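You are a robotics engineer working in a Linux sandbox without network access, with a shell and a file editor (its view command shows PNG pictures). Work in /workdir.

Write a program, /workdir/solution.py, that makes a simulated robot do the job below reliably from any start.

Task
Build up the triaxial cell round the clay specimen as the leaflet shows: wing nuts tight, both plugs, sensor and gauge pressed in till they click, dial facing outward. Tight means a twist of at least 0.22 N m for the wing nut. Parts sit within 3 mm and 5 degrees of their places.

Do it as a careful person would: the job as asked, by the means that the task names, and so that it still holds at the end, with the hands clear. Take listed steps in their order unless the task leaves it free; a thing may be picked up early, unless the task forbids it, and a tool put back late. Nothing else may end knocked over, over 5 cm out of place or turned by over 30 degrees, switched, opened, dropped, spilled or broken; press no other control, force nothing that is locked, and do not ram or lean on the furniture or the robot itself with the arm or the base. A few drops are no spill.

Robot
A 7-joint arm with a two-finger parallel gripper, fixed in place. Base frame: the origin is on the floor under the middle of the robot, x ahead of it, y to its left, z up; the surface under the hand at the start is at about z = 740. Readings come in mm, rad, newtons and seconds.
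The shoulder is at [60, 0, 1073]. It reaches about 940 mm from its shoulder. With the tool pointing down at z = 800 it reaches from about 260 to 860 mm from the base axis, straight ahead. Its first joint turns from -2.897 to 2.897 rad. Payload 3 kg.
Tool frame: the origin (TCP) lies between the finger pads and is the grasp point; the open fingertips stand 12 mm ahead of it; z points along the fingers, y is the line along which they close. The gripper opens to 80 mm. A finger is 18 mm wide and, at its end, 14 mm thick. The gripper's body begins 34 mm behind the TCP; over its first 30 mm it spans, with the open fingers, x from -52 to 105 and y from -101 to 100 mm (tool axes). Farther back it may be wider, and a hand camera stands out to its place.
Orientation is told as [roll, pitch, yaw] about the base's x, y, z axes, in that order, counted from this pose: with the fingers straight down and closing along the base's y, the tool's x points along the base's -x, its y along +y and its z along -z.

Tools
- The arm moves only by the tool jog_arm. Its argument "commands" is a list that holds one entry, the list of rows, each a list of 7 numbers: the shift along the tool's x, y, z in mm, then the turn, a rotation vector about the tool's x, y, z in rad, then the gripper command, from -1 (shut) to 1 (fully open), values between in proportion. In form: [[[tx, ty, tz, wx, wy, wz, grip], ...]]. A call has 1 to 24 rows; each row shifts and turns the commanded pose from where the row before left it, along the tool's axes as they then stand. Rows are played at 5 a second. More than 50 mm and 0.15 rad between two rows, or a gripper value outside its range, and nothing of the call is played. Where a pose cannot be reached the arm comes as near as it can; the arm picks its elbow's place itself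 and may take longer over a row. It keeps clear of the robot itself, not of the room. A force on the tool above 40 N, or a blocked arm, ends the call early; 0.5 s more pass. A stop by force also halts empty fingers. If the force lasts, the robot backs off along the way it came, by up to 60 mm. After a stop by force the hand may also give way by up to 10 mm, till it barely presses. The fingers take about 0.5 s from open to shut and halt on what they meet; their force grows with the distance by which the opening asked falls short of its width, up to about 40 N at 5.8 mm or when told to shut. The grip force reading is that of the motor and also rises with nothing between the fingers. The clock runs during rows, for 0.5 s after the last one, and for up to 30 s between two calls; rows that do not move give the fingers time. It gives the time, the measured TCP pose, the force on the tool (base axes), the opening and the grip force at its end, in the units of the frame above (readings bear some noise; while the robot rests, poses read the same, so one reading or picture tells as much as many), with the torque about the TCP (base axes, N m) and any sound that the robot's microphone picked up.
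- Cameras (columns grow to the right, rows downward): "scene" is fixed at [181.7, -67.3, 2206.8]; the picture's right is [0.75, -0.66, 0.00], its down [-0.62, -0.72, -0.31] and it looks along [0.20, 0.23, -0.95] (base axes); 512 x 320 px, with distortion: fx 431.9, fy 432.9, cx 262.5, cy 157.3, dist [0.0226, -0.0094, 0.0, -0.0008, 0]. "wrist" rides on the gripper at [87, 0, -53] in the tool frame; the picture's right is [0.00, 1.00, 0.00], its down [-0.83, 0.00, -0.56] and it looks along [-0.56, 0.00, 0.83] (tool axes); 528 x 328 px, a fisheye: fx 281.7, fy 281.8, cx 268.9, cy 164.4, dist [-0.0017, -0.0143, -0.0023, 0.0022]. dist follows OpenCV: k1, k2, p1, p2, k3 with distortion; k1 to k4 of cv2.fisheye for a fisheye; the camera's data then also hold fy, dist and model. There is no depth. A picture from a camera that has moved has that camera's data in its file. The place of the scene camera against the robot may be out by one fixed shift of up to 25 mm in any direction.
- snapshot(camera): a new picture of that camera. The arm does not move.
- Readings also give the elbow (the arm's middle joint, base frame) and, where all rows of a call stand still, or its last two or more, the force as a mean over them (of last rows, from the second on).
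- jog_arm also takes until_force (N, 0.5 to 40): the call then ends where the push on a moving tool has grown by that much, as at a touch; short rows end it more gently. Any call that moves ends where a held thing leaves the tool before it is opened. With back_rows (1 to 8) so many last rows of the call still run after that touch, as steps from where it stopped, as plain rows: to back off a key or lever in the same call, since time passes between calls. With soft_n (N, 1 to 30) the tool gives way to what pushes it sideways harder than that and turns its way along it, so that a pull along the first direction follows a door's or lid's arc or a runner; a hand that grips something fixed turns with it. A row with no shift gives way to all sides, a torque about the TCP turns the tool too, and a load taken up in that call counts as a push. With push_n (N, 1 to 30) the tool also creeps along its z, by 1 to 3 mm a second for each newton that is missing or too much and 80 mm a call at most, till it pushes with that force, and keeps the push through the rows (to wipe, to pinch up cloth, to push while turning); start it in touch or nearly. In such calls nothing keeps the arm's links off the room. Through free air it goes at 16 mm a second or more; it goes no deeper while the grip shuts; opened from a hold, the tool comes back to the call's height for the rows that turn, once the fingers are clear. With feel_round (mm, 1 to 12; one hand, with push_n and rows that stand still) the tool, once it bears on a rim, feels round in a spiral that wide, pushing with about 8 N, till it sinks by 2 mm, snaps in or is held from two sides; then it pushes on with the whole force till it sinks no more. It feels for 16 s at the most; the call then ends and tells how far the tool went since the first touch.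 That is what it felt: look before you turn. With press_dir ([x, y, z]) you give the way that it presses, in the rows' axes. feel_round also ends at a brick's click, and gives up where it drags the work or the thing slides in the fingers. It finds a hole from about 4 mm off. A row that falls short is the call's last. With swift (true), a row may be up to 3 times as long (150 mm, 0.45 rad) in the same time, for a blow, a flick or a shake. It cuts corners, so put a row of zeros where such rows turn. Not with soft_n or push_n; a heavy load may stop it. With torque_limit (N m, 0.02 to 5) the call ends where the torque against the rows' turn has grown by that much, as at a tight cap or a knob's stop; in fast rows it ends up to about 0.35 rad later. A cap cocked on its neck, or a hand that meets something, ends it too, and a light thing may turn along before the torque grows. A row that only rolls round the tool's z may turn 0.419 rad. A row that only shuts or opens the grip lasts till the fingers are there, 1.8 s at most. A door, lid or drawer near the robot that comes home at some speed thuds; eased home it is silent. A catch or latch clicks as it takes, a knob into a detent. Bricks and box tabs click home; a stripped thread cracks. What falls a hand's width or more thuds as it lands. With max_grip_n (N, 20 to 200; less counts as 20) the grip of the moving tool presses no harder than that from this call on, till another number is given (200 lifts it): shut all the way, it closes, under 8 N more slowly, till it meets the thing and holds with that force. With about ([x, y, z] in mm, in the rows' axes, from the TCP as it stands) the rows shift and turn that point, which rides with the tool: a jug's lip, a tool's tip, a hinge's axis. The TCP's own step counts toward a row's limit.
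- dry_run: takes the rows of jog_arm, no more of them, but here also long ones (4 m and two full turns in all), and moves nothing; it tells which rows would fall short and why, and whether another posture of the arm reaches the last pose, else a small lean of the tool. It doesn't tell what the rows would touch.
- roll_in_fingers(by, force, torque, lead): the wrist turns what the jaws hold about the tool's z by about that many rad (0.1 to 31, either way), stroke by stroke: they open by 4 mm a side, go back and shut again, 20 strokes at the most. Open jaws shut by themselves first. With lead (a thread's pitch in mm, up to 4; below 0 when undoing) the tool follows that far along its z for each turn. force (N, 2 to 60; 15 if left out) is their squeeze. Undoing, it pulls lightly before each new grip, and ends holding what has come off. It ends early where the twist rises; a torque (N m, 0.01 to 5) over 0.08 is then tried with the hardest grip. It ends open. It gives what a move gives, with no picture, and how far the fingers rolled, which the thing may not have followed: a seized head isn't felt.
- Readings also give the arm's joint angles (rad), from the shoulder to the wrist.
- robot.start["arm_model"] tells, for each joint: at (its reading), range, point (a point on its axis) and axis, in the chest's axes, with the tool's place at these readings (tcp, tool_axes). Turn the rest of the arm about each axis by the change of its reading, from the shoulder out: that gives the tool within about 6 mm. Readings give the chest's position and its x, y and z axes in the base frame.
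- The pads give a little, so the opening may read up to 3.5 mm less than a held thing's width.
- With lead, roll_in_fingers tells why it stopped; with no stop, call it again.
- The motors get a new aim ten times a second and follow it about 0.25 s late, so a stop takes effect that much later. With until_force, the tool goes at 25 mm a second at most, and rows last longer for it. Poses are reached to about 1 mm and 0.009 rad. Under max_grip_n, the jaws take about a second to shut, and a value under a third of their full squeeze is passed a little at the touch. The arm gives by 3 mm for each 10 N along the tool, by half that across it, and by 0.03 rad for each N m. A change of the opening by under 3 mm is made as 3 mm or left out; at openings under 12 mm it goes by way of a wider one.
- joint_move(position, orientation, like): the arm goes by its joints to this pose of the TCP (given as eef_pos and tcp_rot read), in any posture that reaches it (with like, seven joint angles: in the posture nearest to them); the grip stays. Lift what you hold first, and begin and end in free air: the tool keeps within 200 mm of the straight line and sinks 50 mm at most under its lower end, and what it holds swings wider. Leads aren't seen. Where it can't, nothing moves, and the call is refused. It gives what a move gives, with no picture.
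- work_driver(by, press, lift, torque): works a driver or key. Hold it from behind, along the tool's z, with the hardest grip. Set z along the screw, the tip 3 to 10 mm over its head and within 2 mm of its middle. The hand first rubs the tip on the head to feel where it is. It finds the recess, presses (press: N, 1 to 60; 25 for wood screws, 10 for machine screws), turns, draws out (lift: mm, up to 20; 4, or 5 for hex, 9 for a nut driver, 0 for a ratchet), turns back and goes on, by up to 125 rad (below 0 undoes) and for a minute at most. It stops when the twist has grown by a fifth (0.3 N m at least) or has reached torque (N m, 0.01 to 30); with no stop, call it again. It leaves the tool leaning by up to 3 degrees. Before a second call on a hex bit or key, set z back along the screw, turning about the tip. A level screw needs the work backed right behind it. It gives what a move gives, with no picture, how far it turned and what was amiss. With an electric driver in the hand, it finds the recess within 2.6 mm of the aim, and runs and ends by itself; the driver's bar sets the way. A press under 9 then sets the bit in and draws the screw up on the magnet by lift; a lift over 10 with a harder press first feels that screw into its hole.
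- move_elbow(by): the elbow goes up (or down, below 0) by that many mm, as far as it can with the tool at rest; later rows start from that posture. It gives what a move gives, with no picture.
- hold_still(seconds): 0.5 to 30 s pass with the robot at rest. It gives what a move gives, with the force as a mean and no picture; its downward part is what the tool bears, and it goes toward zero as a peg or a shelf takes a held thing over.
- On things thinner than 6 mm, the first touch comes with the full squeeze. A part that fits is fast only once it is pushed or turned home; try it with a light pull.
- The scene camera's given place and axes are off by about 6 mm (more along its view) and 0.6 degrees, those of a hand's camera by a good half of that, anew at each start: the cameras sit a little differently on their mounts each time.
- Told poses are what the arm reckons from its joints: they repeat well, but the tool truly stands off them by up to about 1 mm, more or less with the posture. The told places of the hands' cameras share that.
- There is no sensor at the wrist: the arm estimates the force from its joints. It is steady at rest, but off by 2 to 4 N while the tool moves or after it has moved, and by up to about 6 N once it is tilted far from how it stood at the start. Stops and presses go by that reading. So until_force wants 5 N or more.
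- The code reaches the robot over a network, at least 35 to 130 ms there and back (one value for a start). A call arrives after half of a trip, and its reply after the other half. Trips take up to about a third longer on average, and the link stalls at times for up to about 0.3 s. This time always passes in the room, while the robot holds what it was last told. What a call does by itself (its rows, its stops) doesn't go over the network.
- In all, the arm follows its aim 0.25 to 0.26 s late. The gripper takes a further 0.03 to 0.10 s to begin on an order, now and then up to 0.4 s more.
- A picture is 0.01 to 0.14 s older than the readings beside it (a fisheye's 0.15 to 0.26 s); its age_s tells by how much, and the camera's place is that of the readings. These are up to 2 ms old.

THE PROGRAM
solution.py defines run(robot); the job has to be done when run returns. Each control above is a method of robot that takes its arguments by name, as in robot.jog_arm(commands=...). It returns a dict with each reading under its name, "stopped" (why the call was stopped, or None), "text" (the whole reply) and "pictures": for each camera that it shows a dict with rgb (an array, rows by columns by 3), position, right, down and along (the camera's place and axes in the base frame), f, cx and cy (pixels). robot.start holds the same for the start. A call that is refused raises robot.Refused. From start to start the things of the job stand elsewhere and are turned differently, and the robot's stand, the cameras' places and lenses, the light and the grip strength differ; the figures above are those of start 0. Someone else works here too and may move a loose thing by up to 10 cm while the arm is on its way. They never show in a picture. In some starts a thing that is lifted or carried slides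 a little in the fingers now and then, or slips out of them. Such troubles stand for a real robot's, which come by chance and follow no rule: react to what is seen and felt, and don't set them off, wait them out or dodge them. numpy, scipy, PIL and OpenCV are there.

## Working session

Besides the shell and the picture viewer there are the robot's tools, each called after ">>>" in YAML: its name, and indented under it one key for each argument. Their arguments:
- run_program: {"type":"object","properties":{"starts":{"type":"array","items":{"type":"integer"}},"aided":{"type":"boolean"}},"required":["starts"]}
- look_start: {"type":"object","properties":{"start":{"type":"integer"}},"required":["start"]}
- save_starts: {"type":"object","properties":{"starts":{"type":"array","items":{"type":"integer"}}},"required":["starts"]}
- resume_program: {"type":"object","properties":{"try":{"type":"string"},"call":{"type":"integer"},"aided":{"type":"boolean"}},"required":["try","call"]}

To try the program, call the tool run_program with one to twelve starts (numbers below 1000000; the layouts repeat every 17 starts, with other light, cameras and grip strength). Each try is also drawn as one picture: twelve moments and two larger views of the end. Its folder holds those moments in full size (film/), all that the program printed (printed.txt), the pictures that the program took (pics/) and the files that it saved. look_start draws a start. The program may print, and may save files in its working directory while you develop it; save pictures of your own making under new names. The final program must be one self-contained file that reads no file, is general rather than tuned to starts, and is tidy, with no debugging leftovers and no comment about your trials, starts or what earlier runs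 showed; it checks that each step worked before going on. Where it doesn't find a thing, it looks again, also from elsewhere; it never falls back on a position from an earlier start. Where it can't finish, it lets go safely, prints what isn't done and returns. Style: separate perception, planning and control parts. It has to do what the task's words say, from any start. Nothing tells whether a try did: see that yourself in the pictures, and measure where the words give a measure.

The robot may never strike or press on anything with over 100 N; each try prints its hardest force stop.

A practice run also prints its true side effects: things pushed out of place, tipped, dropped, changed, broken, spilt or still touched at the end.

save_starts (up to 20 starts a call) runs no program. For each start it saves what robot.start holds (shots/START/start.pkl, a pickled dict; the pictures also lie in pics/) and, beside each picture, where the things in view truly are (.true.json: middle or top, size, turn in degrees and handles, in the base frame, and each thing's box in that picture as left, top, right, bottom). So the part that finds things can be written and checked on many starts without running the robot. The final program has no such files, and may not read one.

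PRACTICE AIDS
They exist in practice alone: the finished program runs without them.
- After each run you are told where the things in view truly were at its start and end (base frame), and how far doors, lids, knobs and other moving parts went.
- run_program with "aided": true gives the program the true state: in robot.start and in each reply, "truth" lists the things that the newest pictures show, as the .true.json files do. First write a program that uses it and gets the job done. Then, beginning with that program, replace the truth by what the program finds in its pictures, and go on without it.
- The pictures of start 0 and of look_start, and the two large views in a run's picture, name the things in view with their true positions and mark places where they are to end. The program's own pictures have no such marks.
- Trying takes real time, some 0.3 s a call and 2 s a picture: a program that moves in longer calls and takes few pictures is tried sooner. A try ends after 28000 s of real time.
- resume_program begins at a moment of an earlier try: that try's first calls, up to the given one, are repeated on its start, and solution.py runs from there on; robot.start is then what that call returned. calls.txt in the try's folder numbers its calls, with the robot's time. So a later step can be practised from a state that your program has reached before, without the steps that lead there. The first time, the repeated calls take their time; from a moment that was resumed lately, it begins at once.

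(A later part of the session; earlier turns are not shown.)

```bash
cd /workdir; wc -l src/*; cat dev/hook.py; cat dev/build.py
```

```text
    13 src/s00_header.py
   338 src/s10_geometry.py
   151 src/s20_parts.py
    45 src/s25_hand.py
   144 src/s30_picture.py
   286 src/s32_fit.py
   191 src/s34_search.py
   200 src/s36_bench.py
   159 src/s40_arm.py
    92 src/s42_route.py
   132 src/s50_holds.py
   229 src/s52_plan.py
   140 src/s60_control.py
   148 src/s62_scout.py
   261 src/s64_fitter.py
   180 src/s66_job.py
  2709 total
# ---- development only: logging and checkpoints
import pickle,json,os,time,traceback
np.set_printoptions(precision=1,suppress=True,linewidth=200)
CFG=json.load(open('/workdir/dev/cfg.json'))
NAMES={'cell base':'base','red sealing ring':'ring','porous disc':'disc','clay specimen':'specimen','brass loading cap':'cap','steel ball':'ball','clear cell wall':'wall','blue cell head':'head','loading ram':'ram','wing nut':'nut','yellow vent plug':'vent plug','blue pressure sensor':'sensor','pressure gauge':'gauge','red blanking plug':'red plug','ball holder':'holder','ribbed parts board':'tray'}
LOG=open('log.txt','w'); STATE=dict(calls=0,truth=[],pics=0,job=None)
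def log(*a): print(f"[{STATE['calls']}]",*a,file=LOG,flush=True)
class Spy:
    def __init__(s,r): s.r=r; s.start=r.start; s.Refused=r.Refused
    def __getattr__(s,n):
        def f(**k):
            STATE['calls']+=1; r=getattr(s.r,n)(**k)
            if n=='snapshot': STATE['truth']=r.get('truth',[]); STATE['pics']+=1
            elif n!='dry_run' and not STATE.get('quiet'):
                if r['time_s']>CFG.get('cap',4200) and not STATE.get('capped'): STATE['capped']=1; raise KeyError('time cap')
                extra=[l for l in r['text'].split('\n') if l and not l.startswith(('time_s','eef','tcp_','force','moment','width','gripper_f','joint','elbow','chest','mean f','mean m')) and 'stops so far' not in l]
                extra=[e.split('; the commanded pose')[0].replace('the force on the tool changed by as much as was asked','touch')[:200].replace('stopped: the twist at the wrist rose to the torque asked for','TORQUE').replace('fingers rolled: ','') for e in extra]
                if extra and not (len(extra)==1 and extra[0].endswith('touch') and k.get('until_force',0)<9) or len(k)>1 and 'max_grip_n' not in k and 'until_force' not in k and ('torque_limit' not in k or CFG.get('strokes')): log('  ',n[:4],*[f'{a}={b}' for a,b in k.items() if a not in('lead','force','commands','press_dir','position','orientation','like')],np.array(r['eef_pos']),'F',r['force'],*(('M',r['moment'][2],'yaw',r['tcp_rot'][2]) if n[:4]=='roll' or 'torque_limit' in k else ()),'w',r['width'],extra)
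            return r
        return f
def err(t):
    c=[x for x in STATE['truth'] if NAMES.get(x['name'])==t.kind]
    if not c: return ''
    x=min(c,key=lambda x:np.linalg.norm(x['centre']-t.middle)); return f"TB {x['centre']-t.middle} t{x['tilt']} y{x['yaw']:.0f}"
def wrap_method(cls,name,before=None,after=None):
    old=getattr(cls,name)
    def new(s,*a,**k):
        if before: before(s,*a,**k)
        try: r=old(s,*a,**k)
        except Trouble as e:
            if not hasattr(e,'said'): e.said=1; log('TROUBLE',name,e); str(e)!='forced' and print(STATE['calls'],str(e)[-24:],end='; ')
            raise
        if after: after(s,r,*a,**k)
        return r
    setattr(cls,name,new)
tl=lambda T:round(math.degrees(math.acos(max(-1,min(1,-T[2,2])))))
def _c0(s,t,p,*a): STATE['was']=t.pose
wrap_method(Bench,'confirm',_c0,lambda s,r,t,p,*a:log('confirm',t.kind,round(r,2),'moved',t.pose[:3,3]-STATE['was'][:3,3],round(gap(t.pose,STATE['was'])[1],3),err(t)))
wrap_method(Fitter,'pick',lambda s,p,t:log('PICK',p.kind,p.middle,'cost',round(t.cost),'tilt',tl(t.start@t.hold.pose),tl(t.end@t.hold.pose),'->',t.stand.way,t.stand.host and t.stand.host.kind,'w',t.hold.width,t.hold.exact,t.start_opening),lambda s,r,p,t:log('picked',r,s.arm.width))
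wrap_method(Fitter,'place'); wrap_method(Fitter,'put_back',lambda s,*a:log('PUT BACK')); wrap_method(Job,'set_aside',lambda s,p:log('ASIDE',p.kind),lambda s,r,p:log('aside',r)); wrap_method(Scout,'look_round',lambda s,p:log('LOOK ROUND',p))
wrap_method(Fitter,'lower',None,lambda s,r,*a,**k:log('L',round(r,1),(s.arm.pose-a[0])[:2,3]))
wrap_method(Scout,'seek',lambda s,k:log('SEEK',k),lambda s,r,k:log('found',r.middle,r.merit,err(r)))
def _look(s,p):
    if CFG.get('save'): pickle.dump(dict(rgb=p.rgb,tool=p.tool,opening=p.opening,load=p.load and (p.load.kind,p.load.pose),things=[(t.kind,t.pose,t.fitted) for t in s.bench.things if t is not s.arm.load],truth=STATE['truth'],mount=s.bench.camera.mount,grey=s.bench.camera.grey),open(f"look{STATE['calls']:04d}.pkl",'wb'))
wrap_method(Scout,'look',None,_look)
_fit_load=fit_load
def fit_load(p,tk):
    n=p.load; f=_fit_load(p,tk); d=inverse(p.tool)@f.pose@inverse(n.pose)@p.tool
    log('in hand',f.kind,*(() if f is n else ('SLID',d[:3,3],round(math.degrees(turn_vector(d)[1]),1),'nominal',err(n),'fit')),err(f)); return f
def checkpoint(s,name):
    b=s.bench; idx=lambda t:None if t is None else b.things.index(t)
    d=dict(things=[{k:v for k,v in vars(t).items() if k!='shape'} for t in b.things],foot=[(t.kind,t.pose) for t in b.footprint],cam=vars(b.camera),seats=[idx(x.part) for x in s.seats],aim=s.arm.aim,opening=s.arm.opening,kin=vars(s.kinematics),last=b.traces,tight=s.tight)
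    pickle.dump(d,open(f"cp{STATE['calls']}.pkl",'wb')); log('CHECKPOINT',name,'t',s.arm.reading['time_s'],'cpu',round(time.process_time()))
wrap_method(Scout,'survey',None,lambda s,r:(log('survey missing',s.bench.missing(),' '.join(f'{t.kind[:4]}{t.merit:.2f}' for t in s.bench.things)),checkpoint(s,'survey')))
wrap_method(Job,'fit',None,lambda s,r,seat:checkpoint(s,seat.name))
wrap_method(Fitter,'tighten_nut',None,lambda s,r,n:log('TIGHT',r))
wrap_method(Fitter,'run_down',None,lambda s,r,n:log('RUN DOWN',r,round(n.pose[2,3]-s.bench.one('head').pose[2,3]-HEAD_TOP,2)))
wrap_method(Fitter,'caught',None,lambda s,r:log('caught',r))
wrap_method(Job,'sits',None,lambda s,r,seat,p,sl:log('SITS',r,(p.pose-seat.pose(s.bench))[:3,3]))
_levelling=levelling
def levelling(n): log('LEVEL',n.middle,n.pose[2,:3]); return _levelling(n)
wrap_method(Job,'tighten',None,lambda s,r:checkpoint(s,'tight'))
NUM=int(os.getcwd().split('start')[-1]) if 'start' in os.getcwd().split('/')[-1] else 0
DROPS=1000<=NUM<2000; RNG=np.random.default_rng(NUM); DROPPED={}
def _arm_drop(s,p,t):
    STATE['drop']=None
    if DROPS and DROPPED.get(p.kind,0)<CFG.get('most',{}).get(p.kind,1) and RNG.random()<CFG.get('chance',0.6):
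        way=np.linalg.norm((t.end-t.start)[:2,3])+100+max(0,t.end[2,3]-800); STATE['drop']=RNG.uniform(30,way)
wrap_method(Fitter,'pick',_arm_drop)
_jog=Arm.jog
def jog(s,steps,**k):
    if s.load and STATE.get('drop') is not None and not k:
        d=np.cumsum([np.linalg.norm(x[:3,3]) for x in steps])
        if d[-1]>STATE['drop']:
            i=int(np.searchsorted(d,STATE['drop'])); STATE['drop']=None; kind=s.load.kind; DROPPED[kind]=DROPPED.get(kind,0)+1
            rows=s.rows(steps[:i+1]); s.opening=float(np.clip(s.width+(-14 if kind in HELD_FROM_INSIDE else 12),0,80)); rows+=s.rows(steps[i+1:i+3]+[LEVEL]*3)
            if len(rows)>24: s.call('jog_arm',commands=[rows[:-24][:24]])
            s.call('jog_arm',commands=[rows[-24:]]); s.aim=s.pose; log('FORCED DROP',kind,s.pose[:3,3]); print('D',kind,end=' ')
            raise Slipped('forced')
        STATE['drop']-=d[-1]
    return _jog(s,steps,**k)
Arm.jog=jog
def drop_job(job):
    if not job.bench.things: job.survey()
    job.run_down=lambda nut:job.sight_nut(nut) or job.rise() or True
    skip=()
    for seat in job.seats:
        if seat.part or seat.kind in skip: continue
        if seat.kind in('wall','head'): job.clear_the_way()
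        try: job.fit(seat)
        except Trouble as e:
            print('FAILED',seat.name,end='; '); log('FAILED',seat.name,e); job.withdraw()
            skip+=('disc','specimen','cap','ball','ram') if seat.kind in('disc','specimen','cap','ball') else ('head','nut','vent plug','ram') if seat.kind in('wall','head') else ()
wrap_method(Bench,'adopt',None,lambda s,r,k,p,c:log('adopt',k,c,r and (r.middle,round(r.merit,2),r.pose[2,:3].round(2).tolist(),err(r)),err(Thing(k,frame(c)@frame(-SHAPES[k].middle))) if not r else ''))
def restore(robot,path):
    d=pickle.load(open(path,'rb')); st=pickle.load(open('/workdir/shots/0/start.pkl','rb'))
    real=robot.start; robot.start=st; job=Job(robot); robot.start=real
    job.arm.reading=robot.hold_still(seconds=0.5); job.arm.aim,job.arm.opening=d['aim'],d['opening']
    b=job.bench; vars(b.camera).update(d['cam']); vars(job.kinematics).update(d['kin']); b.traces=d['last']; job.tight=d['tight']
    for x in d['things']: t=Thing(x['kind'],x['pose']); vars(t).update(x); b.things.append(t)
    b.footprint=[Thing(*x) for x in d['foot']]
    for seat,k in zip(job.seats,d['seats']): seat.part=None if k is None else b.things[k]
    STATE['calls']=int(os.path.basename(path)[2:-4])+1
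    return job
def run(robot):
    robot=Spy(robot)
    job=restore(robot,'/workdir/runs/'+CFG['resume']) if CFG.get('resume') else Job(robot)
    if CFG.get('only'): job.seats=[s for s in job.seats if s.kind in CFG['only'] or s.part]
    try: experiment(job) if 'experiment' in globals() else drop_job(job) if DROPS else job.build()
    except Exception as e: print(repr(e) if isinstance(e,Trouble) or STATE.get('capped') else traceback.format_exc()[-500:])
    job.withdraw(); print('undone',job.undone()[:1],end=' ')
    print('calls',STATE['calls'],'pics',STATE['pics'],'cpu',round(time.process_time()),'mb',__import__('resource').getrusage(0).ru_maxrss//1024,'t',job.arm.reading['time_s'])
import glob,sys
parts=[open(f).read().strip('\n') for f in sorted(glob.glob('/workdir/src/s*.py'))]
parts+=[open(f).read().strip('\n') for f in sys.argv[1:]]
src='\n\n\n'.join(parts)+'\n'
compile(src,'solution.py','exec')
open('/workdir/solution.py','w').write(src)
```

```bash
cd /workdir; cat src/s00* src/s20* src/s36* src/s62*
```

```text
"""Builds up a triaxial cell round a clay specimen, as its leaflet shows."""

import contextlib
import functools
import itertools
import math

import cv2
import numpy as np
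from scipy.spatial import ConvexHull, KDTree
from scipy.spatial.transform import Rotation


# ============================================================================
# The kit: shapes and sizes. A part's z is up when it is fitted, and 0 is its foot.
# ============================================================================

TABLE_Z = 740.0
PLATE_TOP, BOSS_TOP, PEDESTAL_TOP, ROD_TOP, PORT_TOP = 22.0, 34.0, 50.0, 193.0, 38.0
ROD_PLACES = [(x * 53.03, y * 53.03) for x, y in ((1, 1), (-1, -1), (-1, 1), (1, -1))]
PORT_PLACES = {"red plug": (55.0, -116.0), "gauge": (0.0, -116.0), "sensor": (-55.0, -116.0)}
HEAD_UNDER, HEAD_TOP, BUSH_TOP, VENT_PLACE = 6.0, 18.0, 46.0, (0.0, -37.0)
RING_THICK, DISC_THICK, WALL_HEIGHT = 5.0, 7.0, 145.0
RACK_TOP, RAIL_TOP = 24.0, 17.0
RACK_HOLES = [(-105.0, 6.4), (-55.0, 3.5), (-5.0, 4.5), (55.0, 4.5), (115.0, 4.5)]
# For each part with a stem: the radius of its hole in the rack, and how deep it goes into it.
RACKED = {"vent plug": (3.5, 8.0), "red plug": (4.5, 11.0), "sensor": (4.5, 11.0), "gauge": (4.5, 11.0), "ram": (6.4, 20.0)}
DIAL = shift(z=53.6)
ON_ITS_BACK = turn_x(math.pi / 2)
ACROSS = frame(axes=np.array([[0.0, 0.0, 1.0], [1.0, 0.0, 0.0], [0.0, 1.0, 0.0]]))


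def drum(radius, low, high, paint, at=None):
    return Turned([(0, low), (radius, low), (radius, high), (0, high)], at, paint)


def knob(radius, low, high, bevel, paint, at=None):
    return Turned([(0, low), (radius, low), (radius, high - bevel), (radius - bevel, high), (0, high)], at, paint)


def tube(inner, outer, height, paint):
    return Turned([(inner, 0), (outer, 0), (outer, height), (inner, height), (inner, 0), (outer, 0)], None, paint, False)


class Pipe(Rod):
    """The bulk of a tube, for keeping clear of it."""

    def __init__(self, inner, outer, height):
        super().__init__(outer, 0, height)
        self.inner = inner

    def distance(self, points):
        return np.maximum(super().distance(points), self.inner - np.hypot(points[..., 0], points[..., 1]))

    def skin(self, spacing):
        levels = np.linspace(0, self.high, 2 + int(self.high / 12))
        radii = np.linspace(self.inner, self.radius, 2 + int((self.radius - self.inner) / spacing))
        return np.vstack([r * circle(int(6.3 * r / spacing)) + z * UP for r in radii for z in levels])


def base_shape():
    pieces = [Turned([(88, 0), (88, PLATE_TOP - 2), (86, PLATE_TOP), (45, PLATE_TOP), (45, BOSS_TOP - 3), (42, BOSS_TOP),
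                      (19, BOSS_TOP), (19, PEDESTAL_TOP - 1), (18, PEDESTAL_TOP), (0, PEDESTAL_TOP)], paint="grey"),
              block((-77.2, 77.2), (-140, -92.5), (0, 22.5), paint="grey")]
    pieces += [Turned([(3.9, PLATE_TOP), (3.9, ROD_TOP - 0.5), (0, ROD_TOP - 0.5)], shift(*place))
               for place in ROD_PLACES]
    for place, paint in zip(PORT_PLACES.values(), ("red", "black", "blue")):
        at = shift(*place)
        pieces += [Turned([(8.9, 22.5), (8.9, PORT_TOP - 0.3), (0, PORT_TOP - 0.3)], at, "brass"),
                   Mark(3.8, PORT_TOP - 0.3, at), Mark(15.85, 22.5, at, paint)]
    steps = [Rod(86, 0, PLATE_TOP), Rod(42, 0, BOSS_TOP), Rod(18, 0, PEDESTAL_TOP)]
    return Shape(pieces, 3.0, hull=steps + [solid for piece in pieces for solid in piece.solids()])


def head_shape():
    corners = [(x * 54 + 11.8 * math.cos(a), y * 54 + 11.8 * math.sin(a))
               for k, (x, y) in enumerate(((1, 1), (-1, 1), (-1, -1), (1, -1)))
               for a in np.linspace(0, math.pi / 2, 6) + k * math.pi / 2]
    plate = Prism(corners, HEAD_UNDER, HEAD_TOP, paint="blue")
    bush = Turned([(17, HEAD_TOP), (16, HEAD_TOP), (16, BUSH_TOP), (0, BUSH_TOP)], paint="brass")
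    holes = [Mark(4.3, HEAD_TOP, shift(*place)) for place in ROD_PLACES]
    holes += [Mark(5.8, BUSH_TOP), Mark(2.95, HEAD_TOP, shift(*VENT_PLACE))]
    return Shape([plate, bush] + holes, 2.5, hull=[plate, Rod(46, 0, HEAD_UNDER)] + bush.solids())


def nut_shape():
    wing = [(8, 1.8), (9.9, 1.8), (22.8, 12.4), (22.5, 21.2), (19.8, 23.8), (12.9, 22.9), (8.1, 12)]
    wings = [Prism(wing, -2.1, 2.1, turn_z(a) @ ON_ITS_BACK, "grey") for a in (0, math.pi)]
    return Shape([drum(9.5, 0, 12, "grey"), Mark(4.5, 12), Mark(4.5, 0, turn_x(math.pi))] + wings, 1.5)


def hexagon(radius, low, high, paint):
    return Prism([(radius * math.cos(k * math.pi / 3), radius * math.sin(k * math.pi / 3)) for k in range(6)],
                 low, high, paint=paint)


def gauge_shape():
    """The dial looks along -y."""
    case = Turned([(0, -11), (23, -11), (24.9, -9), (24.9, 9), (23, 11), (0, 11)], DIAL @ ON_ITS_BACK, "black")
    stem, neck = drum(3.75, 0, 11, "brass"), hexagon(7.6, 11, 30, "brass")
    return Shape([stem, neck, case, Mark(21, 11, case.at, "white")], 1.5, hull=stem.solids() + [neck, Rod(25, -11, 11, case.at)])


def rack_shape():
    return Shape([block((-134.9, 134.9), (-25.9, 25.9), (0, RACK_TOP), paint="wood")]
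                 + [Mark(radius, RACK_TOP, shift(x)) for x, radius in RACK_HOLES], 2.5)


def tray_shape():
    rails = [block((x - 3.9, x + 3.9), (-60, 60), (7.6, RAIL_TOP), paint="wood") for x in (25, 85)]
    return Shape([block((-119.9, 119.9), (-61.9, 61.9), (0, 7.6), paint="wood")] + rails, 3.0)


def leaflet_shape():
    """A card that stands like a tent and faces -y; the origin is the middle of its front foot."""
    sheet = block((-210, 210), (0, 297), (-2, 0), shift(z=3.6) @ turn_x(math.radians(60.3)), "white")
    return Shape([sheet], 6.0, hull=[Prism([(0, 0), (300, 0), (148, 263), (-1, 4)], -210, 210, ACROSS)])


SHAPES = {
    "base": base_shape(),
    "ring": Shape([tube(46.1, 56.9, RING_THICK, "red")], 3.0, hull=[Pipe(46, 57, RING_THICK)]),
    "disc": Shape([drum(19, 0, DISC_THICK, "white")]),
    "specimen": Shape([drum(18.9, 0, 75.8, "wood")]),
    "cap": Shape([drum(18.9, 0, 20, "brass"), Mark(6.9, 20)]),
    "ball": Shape([Ball(7.0, "steel")]),
    "wall": Shape([tube(46.9, 52, WALL_HEIGHT, "glass")], 3.0, hull=[Pipe(47, 52, WALL_HEIGHT)]),
    "head": head_shape(),
    "nut": nut_shape(),
    "ram": Shape([drum(5.6, 0, 61, None), knob(11, 61, 76, 1.6, "grey")], 1.5),
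    "vent plug": Shape([drum(2.5, 0, 8, "brass"), knob(7.95, 8, 26, 1.5, "yellow")], 1.2),
    "red plug": Shape([drum(3.75, 0, 11, "brass"), knob(9.5, 11, 37, 2, "red")], 1.5),
    "sensor": Shape([drum(3.75, 0, 11, "brass"), drum(7, 11, 20, None), knob(10.9, 20, 63.5, 2, "blue")], 1.5),
    "gauge": gauge_shape(),
    "holder": Shape([drum(15.6, 0, 12, "black"), drum(8.9, 12, 16, "black"), Mark(4.4, 16)]),
    "rack": rack_shape(),
    "tray": tray_shape(),
    "leaflet": leaflet_shape(),
}


class Thing:
    """One thing on the bench: its believed pose, the last pictures of it, and the tool poses that failed on it."""

    def __init__(self, kind, pose):
        self.kind, self.shape, self.pose = kind, SHAPES[kind], pose
        self.merit, self.fitted, self.racked, self.views, self.shunned = 0.0, False, False, [], []

    @property
    def middle(self):
        return apply(self.pose, self.shape.middle)

    @property
    def bottom(self):
        return float(apply(self.pose, self.shape.skin)[:, 2].min())

    @property
    def upright(self):
        return self.pose[2, 2] > 0.9

    @property
    def leaning(self):
        """Whether it lies propped on something or rolled onto one side."""
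        return self.kind in ("nut", "gauge") and not self.upright and abs(self.pose[2, 1]) < 0.997
# ============================================================================
# Perception, 4: what is believed to be on the bench
# ============================================================================

# Things are looked for in rounds, plain ones first, so that they are not taken for the faint ones.
ROUNDS = [["base"], ["leaflet", "head", "rack", "ring", "tray"],
          ["disc", "disc", "specimen", "cap", "gauge", "sensor", "red plug", "vent plug", "holder"],
          ["wall", "nut", "nut", "nut", "nut"], ["ram"], ["ball"]]
LEAST_MERIT = {"leaflet": 0.5, "wall": 0.04, "ram": 0.08, "nut": 0.08, "ball": 0.1}
FURNISHINGS = ("base", "leaflet", "rack", "tray")
TOPS = {"tray": (7.6, RAIL_TOP), "rack": (RACK_TOP,), "base": (PLATE_TOP,), "head": (HEAD_TOP,)}


def turn_to_vent(head, pictures):
    """The head looks the same after a quarter turn, but for its vent. Turns it so that the vent lies on a dark spot."""
    def darkness(pose):
        points = np.r_[VENT_PLACE, HEAD_TOP] + np.vstack([1.2 * circle(8), 5.5 * circle(8)])
        depths = []
        for picture in pictures:
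            pixels = picture.project(apply(pose, points))
            if picture.shows(pixels).all() and not head.shape.hides(points, apply(inverse(pose), picture.eye)).any():
                spot, round_it = sample(picture.tones, pixels)[:, 2].reshape(2, -1)
                depths.append(np.sort(round_it)[1] - spot.mean())
        return max(depths, default=0.1)
    head.pose = max((head.pose @ turn_z(k * math.pi / 2) for k in range(4)), key=darkness)


def add_details(thing, pictures, others):
    if thing.kind == "head":
        turn_to_vent(thing, pictures)
    if thing.kind in ("nut", "gauge") and not thing.upright:
        thing.pose = tilted(thing, pictures, others).pose


class Bench:
    """The things found so far, and the ways in which new pictures correct them."""

    def __init__(self, camera):
        self.camera, self.things, self.footprint, self.traces = camera, [], [], []

    def all(self, kind):
        return [thing for thing in self.things if thing.kind == kind]

    def one(self, kind):
        return next(iter(self.all(kind)), None)

    def loose(self, kind):
        """Of the things of this kind that are not fitted yet, the one that showed best."""
        return max((thing for thing in self.all(kind) if not thing.fitted), key=lambda thing: thing.merit, default=None)

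    def besides(self, thing):
        return [other for other in self.things if other is not thing]

    def missing(self):
        kinds = sum(ROUNDS, [])
        for thing in self.things:
            kinds.remove(thing.kind)
        return kinds

    def find(self, kinds, pictures, centre, reach):
        """Looks for things of these kinds round the centre, and takes in those that are found."""
        for round_ in ROUNDS:
            wanted = [kind for kind in kinds if kind in round_]
            if not wanted:
                continue
            known = [thing for thing in self.things if thing.kind != "tray" or not {"disc", "ring"} & set(wanted)]
            for merit, thing in search(wanted, pictures, known, centre, reach):
                if (thing.kind in wanted and merit > LEAST_MERIT.get(thing.kind, 0.12)
                        and all(overlap(thing, other) < 4 for other in self.things)):
                    thing.merit = merit
                    add_details(thing, best_views(thing, pictures), self.things)
                    wanted.remove(thing.kind)
                    self.things.append(thing)
        self.traces = [(kind, place) for kind, place in self.traces if kind in self.missing() + [None]]

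    def suspects(self, kind, pictures, centre, reach):
        """What may be a dropped thing of this kind, on the bench or on something else: the likeliest first."""
        floors = [(None, 0.0)] + [(thing, thing.pose[2, 3] + top - TABLE_Z) for thing in self.things for top in TOPS.get(thing.kind, ())
                                  if np.linalg.norm((thing.middle - centre)[:2]) < reach + thing.shape.size]
        rests, found = [rest for rest in RESTS + FALLEN if rest.pose[2, 3] != RAIL_TOP], []
        for support, floor in floors:
            known = [other for other in self.besides(support)
                     if other.pose[2, 3] > TABLE_Z + floor - 15 or not other.fitted and other.kind != "base"]
            area = (support.middle, support.shape.size) if support and reach > support.shape.size else (centre, reach)
            found += [(merit * self.trust(thing), thing) for merit, thing in search([kind], pictures, known, *area, floor, rests)
                      if abs(sunk(thing, self.things)) < 8]
        return sorted(found, key=lambda pair: -pair[0])

    def trust(self, thing):
        """The cell has many edges and glints of its own, so a small thing that seems to lie on it has to show well."""
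        on_the_cell = np.linalg.norm((thing.middle - self.one("base").middle)[:2]) < 125 and thing.bottom > TABLE_Z + 5
        return 0.42 if on_the_cell else 1.0

    def adopt(self, kind, pictures, centre):
        """Takes in a dropped thing, if close pictures show one at the centre. Gives it, or None."""
        trials = self.suspects(kind, pictures, centre, 30)[:3]
        if kind != "ball":
            trials = [tilted(thing, pictures, self.things, True) for _, thing in trials]
            trials = [(Evidence(thing, pictures, self.things).merit * self.trust(thing), thing) for thing in trials]
        merit, best = max((pair for pair in trials if sunk(pair[1], self.things) < 4), key=lambda pair: pair[0], default=(0, None))
        if merit < 1.4 * LEAST_MERIT.get(kind, 0.12):
            return None
        if kind == "head":
            turn_to_vent(best, pictures)
        best.merit, best.views = 1 + merit, pictures
        self.things.append(best)
        return best

    def lose(self, thing, place=None):
        """Forgets a thing, but for the place round which it may be."""
        self.things.remove(thing)
        self.traces.append((thing.kind, np.r_[(thing.middle if place is None else place)[:2], TABLE_Z]))

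    def surroundings(self, thing):
        """What a thing can hide behind, or cannot reach into. The tray carries things."""
        return [other for other in self.besides(thing) if other.kind != "tray" or thing.kind not in ("disc", "ring")]

    def move(self, thing, pose):
        """The cell moves as a whole with its base or its head, and whatever stands in the rack moves with the rack."""
        change, cell = pose @ inverse(thing.pose), thing.kind == "base" or thing.kind == "head" and thing.fitted
        for other in self.besides(thing):
            if cell and (other.fitted or other.kind == "base") or other.racked and thing.kind == "rack":
                other.pose = change @ other.pose
        thing.pose = pose

    def confirm(self, thing, pictures):
        """Corrects the pose of a thing that should be about where it was. Gives its merit, or 0 if it is not there."""
        def rated(trial, favour=1.0):
            return favour * Evidence(trial, pictures, others).merit, trial
        others, floor = self.surroundings(thing), (thing.bottom - TABLE_Z) * (thing.bottom > TABLE_Z + 5)
        if thing.kind == "ball":
            trials = search_ball(pictures, others, thing.middle, 20, floor)
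        else:
            turns = np.radians(range(0, 180, 12)) if thing.kind == "nut" and thing.upright else [0.0]
            trials = [Thing(thing.kind, thing.pose), *comb(thing, pictures, others, turns, 6 if thing.fitted else 12, 1.2, 2)]
            trials = [rated(settle(trial, pictures, others), favour) for trial, favour in zip(trials, (1.15, 1, 1))]
            if thing.racked:
                trials.append(rated(cocked(thing, pictures, others)))
            if thing.kind not in FURNISHINGS and not thing.upright:
                trials += search([thing.kind], pictures, others, thing.middle, 20, floor, RESTS + FALLEN)
            level = [pair for pair in trials if thing.kind in ("nut", "gauge") and not pair[1].upright and not pair[1].leaning]
            if level:
                trials.append(rated(tilted(max(level, key=lambda pair: pair[0])[1], pictures, others)))
        merit, best = max(trials, key=lambda pair: pair[0], default=(0.0, thing))
        if merit < 0.7 * LEAST_MERIT.get(thing.kind, 0.12):
            return 0.0
        self.move(thing, best.pose)
        return merit

    def watch(self, thing, picture):
        """Confirms a thing by a new picture and the last few of it, or by the new one alone if they disagree."""
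        earlier, others = thing.views[-3:], self.surroundings(thing)
        thing.views = earlier + [picture]
        merit = self.confirm(thing, thing.views)
        if earlier and Evidence(thing, [picture], others).edges < 0.4 * Evidence(thing, earlier, others).edges:
            thing.views = [picture]
            return self.confirm(thing, thing.views)
        return merit

    def review(self, pictures, place, reach):
        """Checks the things within reach of a place, which may have been pushed."""
        for thing in [thing for thing in self.things if np.linalg.norm((thing.middle - place)[:2]) < reach + thing.shape.size]:
            views = best_views(thing, pictures)
            if thing.fitted or thing.kind == "ball" or Evidence(thing, views, self.surroundings(thing)).seen < 1.2:
                continue
            thing.views = []
            if not self.confirm(thing, views):
                if thing.kind in FURNISHINGS:
                    self.relocate(thing, pictures)
                else:
                    self.lose(thing)

    def mark(self, thing):
        """What shows best where a thing stands: for the closed cell that is its head."""
        return next((head for head in self.all("head") if head.fitted and thing.kind == "base"), thing)

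    def relocate(self, thing, pictures):
        """Finds a thing that has been moved along with all that it carries."""
        mark = self.mark(thing)
        others = [other for other in self.besides(thing) if not other.fitted and not other.racked]
        for merit, found in search([mark.kind], pictures, others, mark.middle, 160, mark.pose[2, 3] - TABLE_Z)[:1]:
            poses = [found.pose @ turn_z(k * math.pi / 2) for k in range(1 if mark is thing else 4)]
            if merit > 0.08:
                self.move(mark, min(poses, key=lambda pose: gap(pose, mark.pose)[1]))

    def calibrate_by_fingers(self, pictures):
        align_fingers(self.camera, pictures)
        calibrate(self.camera, pictures, [], [])

    def calibrate_by_base(self, finger_pictures, pictures):
        """Takes the bench's grey from round the base, and refines the camera's seat with the base's many edges."""
        base = self.one("base")
        spots = np.vstack([base.pose[:3, 3] + radius * circle(60) for radius in (160, 220)])
        greys = [sample(p.rgb, p.project(spots))[p.shows(p.project(spots))] for p in pictures]
        self.camera.grey = np.median(np.vstack(greys), axis=0).astype(np.float32)
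        calibrate(self.camera, finger_pictures, [(base, best_views(base, pictures, 6))], self.things)

    def calibrate_by_all(self, finger_pictures, pictures):
        plain = [thing for thing in self.things if thing.kind in ("base", "head", "rack", "ring", "disc", "cap", "holder")]
        calibrate(self.camera, finger_pictures, [(t, best_views(t, pictures, 5)) for t in plain], self.things, (2.5, 2, 1.5))
# ============================================================================
# Control, 2: travelling over the bench and looking at it
# ============================================================================

class Scout:
    """Takes the hand from place to place, takes pictures and keeps the belief about the bench up to date."""

    def __init__(self, robot):
        self.arm, self.kinematics = Arm(robot), Kinematics(robot.start)
        self.bench = Bench(Camera(robot.start["pictures"]["wrist"], self.arm.pose))
        self.grasp = np.eye(4)

    def space(self, without=None):
        """The room round the hand. It keeps higher than anything that is not found yet.

        The empty hand also keeps over whatever someone may move meanwhile. A load is carried low, lest it fall far.
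        """
        things = [thing for thing in self.bench.things if thing not in (self.arm.load, without)]
        loose = [thing.kind for thing in things if not thing.fitted and thing.kind not in FURNISHINGS and not self.arm.load]
        heights = [float(np.ptp(SHAPES[kind].skin[:, 2])) for kind in loose + self.bench.missing()]
        return Space(self.kinematics, things, max([28.0 if self.arm.load else 80.0] + heights), 35.0 * bool(self.bench.missing()))

    def carried(self):
        load = [apply(inverse(self.grasp), self.arm.load.shape.skin)] if self.arm.load else []
        return np.vstack([finger_points(self.arm.width)] + load)

    def travel(self, goal):
        """Goes to the goal by a way that the arm says it can follow, if need be from an easier posture."""
        space = self.space()
        for fresh in (False, True):
            if fresh:
                self.ease(space, goal)
            for route in routes(space, self.arm.joints, self.arm.aim, goal, self.carried(), bool(self.arm.load)):
                if self.arm.can_follow(route):
                    with contextlib.suppress(Unreachable):
                        return self.arm.move(*route)
        raise Unreachable("there is no way there")

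    def hover(self, tool):
        """Goes to the travelling height over a pose, in a posture that leaves the arm room on its way down to it."""
        space = self.space()
        over = raised(tool, space.cruise_lack([tool], self.carried())[0])
        self.travel(over)
        (now, room), (best, _) = self.kinematics.solve([tool], self.arm.joints, 12, 0.0), self.kinematics.reach([tool])
        if room[0] < 0 or space.arm_lack(now)[0] > max(-10, space.arm_lack(best)[0] + 3):
            high = raised(over, 60)
            self.arm.follow([high])
            self.arm.take_posture(high, self.kinematics.solve([high], best)[0][0])
            self.arm.move(over)

    def ease(self, space, goal):
        """Goes high over the bench and takes up the posture there that suits the goal."""
        azimuth = self.kinematics.azimuth(self.arm.aim[:3, 3])
        place = self.kinematics.around(azimuth, 480, TABLE_Z + 500)
        self.arm.follow([raised(self.arm.aim, space.cruise_lack([self.arm.aim], self.carried())[0])])
        self.arm.follow([raised(self.arm.aim, place[2] - self.arm.aim[2, 3] - 150), frame(place, self.arm.aim[:3, :3])])
        if self.arm.pose[2, 3] < place[2] - 60:
            raise Trouble("the arm cannot rise")
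        high = frame(place) @ turn_z(azimuth - self.kinematics.azimuth(goal[:3, 3])) @ frame(axes=goal[:3, :3])
        self.arm.take_posture(high, self.kinematics.reach([high])[0][0])

    def look(self):
        self.arm.rest()
        rgb = self.arm.robot.snapshot(camera="wrist")["pictures"]["wrist"]["rgb"]
        load = Thing(self.arm.load.kind, self.arm.pose @ inverse(self.grasp)) if self.arm.load else None
        return Picture(self.bench.camera, rgb, self.arm.pose, self.arm.width, load)

    def look_from(self, views):
        """Pictures from those of the views that the arm can get to."""
        pictures = []
        for view in views:
            with contextlib.suppress(Trouble):
                self.travel(view)
                pictures.append(self.look())
        return pictures

    def look_at(self, spots, side=0.0):
        space = self.space()
        views = [close_view(space, stop, side) for stop in tour(spots, self.arm.aim[:3, 3])]
        return self.look_from([view for view in views if view is not None])

    def survey(self):
        """Calibrates the camera and finds all things: first from high up, then from close by."""
        bench, kinematics = self.bench, self.kinematics
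        pictures = self.look_from(ring_of_views(kinematics, np.radians(range(90, 9, -20)), 380, -0.2))
        fingers = pictures[-1:]
        for opening in (50, 22):
            self.arm.set_fingers(opening)
            fingers.append(self.look())
        self.arm.set_fingers(80)
        bench.calibrate_by_fingers(fingers)
        pictures += self.look_from(ring_of_views(kinematics, np.radians(range(-10, -71, -20)), 380, -0.2))
        bench.find(["base"], pictures, kinematics.shoulder, 850)
        middle = kinematics.azimuth(bench.one("base").middle) if bench.things else 0.0
        sweep = np.radians(range(-53, 60, 15) if bench.things else range(-90, 91, 15))
        pictures += self.look_from(ring_of_views(kinematics, middle + sweep, 590, 0.0))
        bench.things.clear()
        bench.find(["base"], pictures, kinematics.shoulder, 850)
        if not bench.things:
            raise Trouble("the cell's base is nowhere to be seen")
        bench.calibrate_by_base(fingers, pictures)
        centre = bench.one("base").pose[:3, 3]
        bench.find(bench.missing(), pictures, centre, 700)
        small = [thing for thing in bench.things if thing.kind not in FURNISHINGS]
        spots = [np.r_[thing.middle[:2], TABLE_Z] for thing in small]
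        pictures += self.look_at(spots)
        bench.calibrate_by_all(fingers, pictures)
        bench.things = [thing for thing in bench.things if thing.kind in FURNISHINGS]
        bench.find(bench.missing(), pictures, centre, 700)
        bench.footprint = [Thing(thing.kind, thing.pose) for thing in bench.things]

    def seek_round(self, kind, spots, centre, reach):
        """Looks down on the spots, and then closely at whatever may be a thing of this kind. Gives the thing, or None."""
        bench = self.bench
        self.arm.set_fingers(80)
        pictures = self.look_at([spot for spot in spots if 240 < self.kinematics.radius(spot) < 950])
        bench.review(pictures, centre, 0.6 * reach)
        suspects = [thing.middle for merit, thing in bench.suspects(kind, pictures, centre, reach) if merit > 0.03]
        for spot in [spot for k, spot in enumerate(suspects) if all(math.dist(spot, other) > 25 for other in suspects[:k])][:3]:
            close = [picture for side in (-0.9, 0.0, 0.9) for picture in self.look_at([spot], side)]
            if thing := bench.adopt(kind, close, spot):
                return thing
        return None

    def seek_lost(self, trace):
        kind, place = trace
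        thing = self.seek_round(kind, place + 75 * circle(4), place, 190)
        if thing:
            self.bench.traces = [other for other in self.bench.traces if other is not trace]
        return thing

    def seek(self, kind):
        """Looks for a missing thing: round the places where one was lost, and then all over the bench."""
        for trace in [trace for trace in self.bench.traces[::-1] if trace[0] == kind]:
            if thing := self.seek_lost(trace):
                return thing
        grid = np.mgrid[-60:1000:130, -1000:1000:130, TABLE_Z:TABLE_Z + 1].reshape(3, -1).T
        if thing := self.seek_round(kind, grid[outside(self.bench.footprint, grid) < 130], self.kinematics.shoulder, 950):
            return thing
        raise Trouble(f"the {kind} is nowhere to be seen")

    def look_round(self, place):
        """Finds out anew what stands round a place, from high enough to be clear of a cell that has been moved."""
        self.arm.set_fingers(80)
        azimuths = self.kinematics.azimuth(place) + np.array([-0.25, 0.0, 0.25])
        pictures = self.look_from(ring_of_views(self.kinematics, azimuths, np.clip(self.kinematics.radius(place), 400, 620), 0.0))
        self.bench.review(pictures, place, 100)
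        self.bench.find(self.bench.missing(), pictures, place, 220)
```

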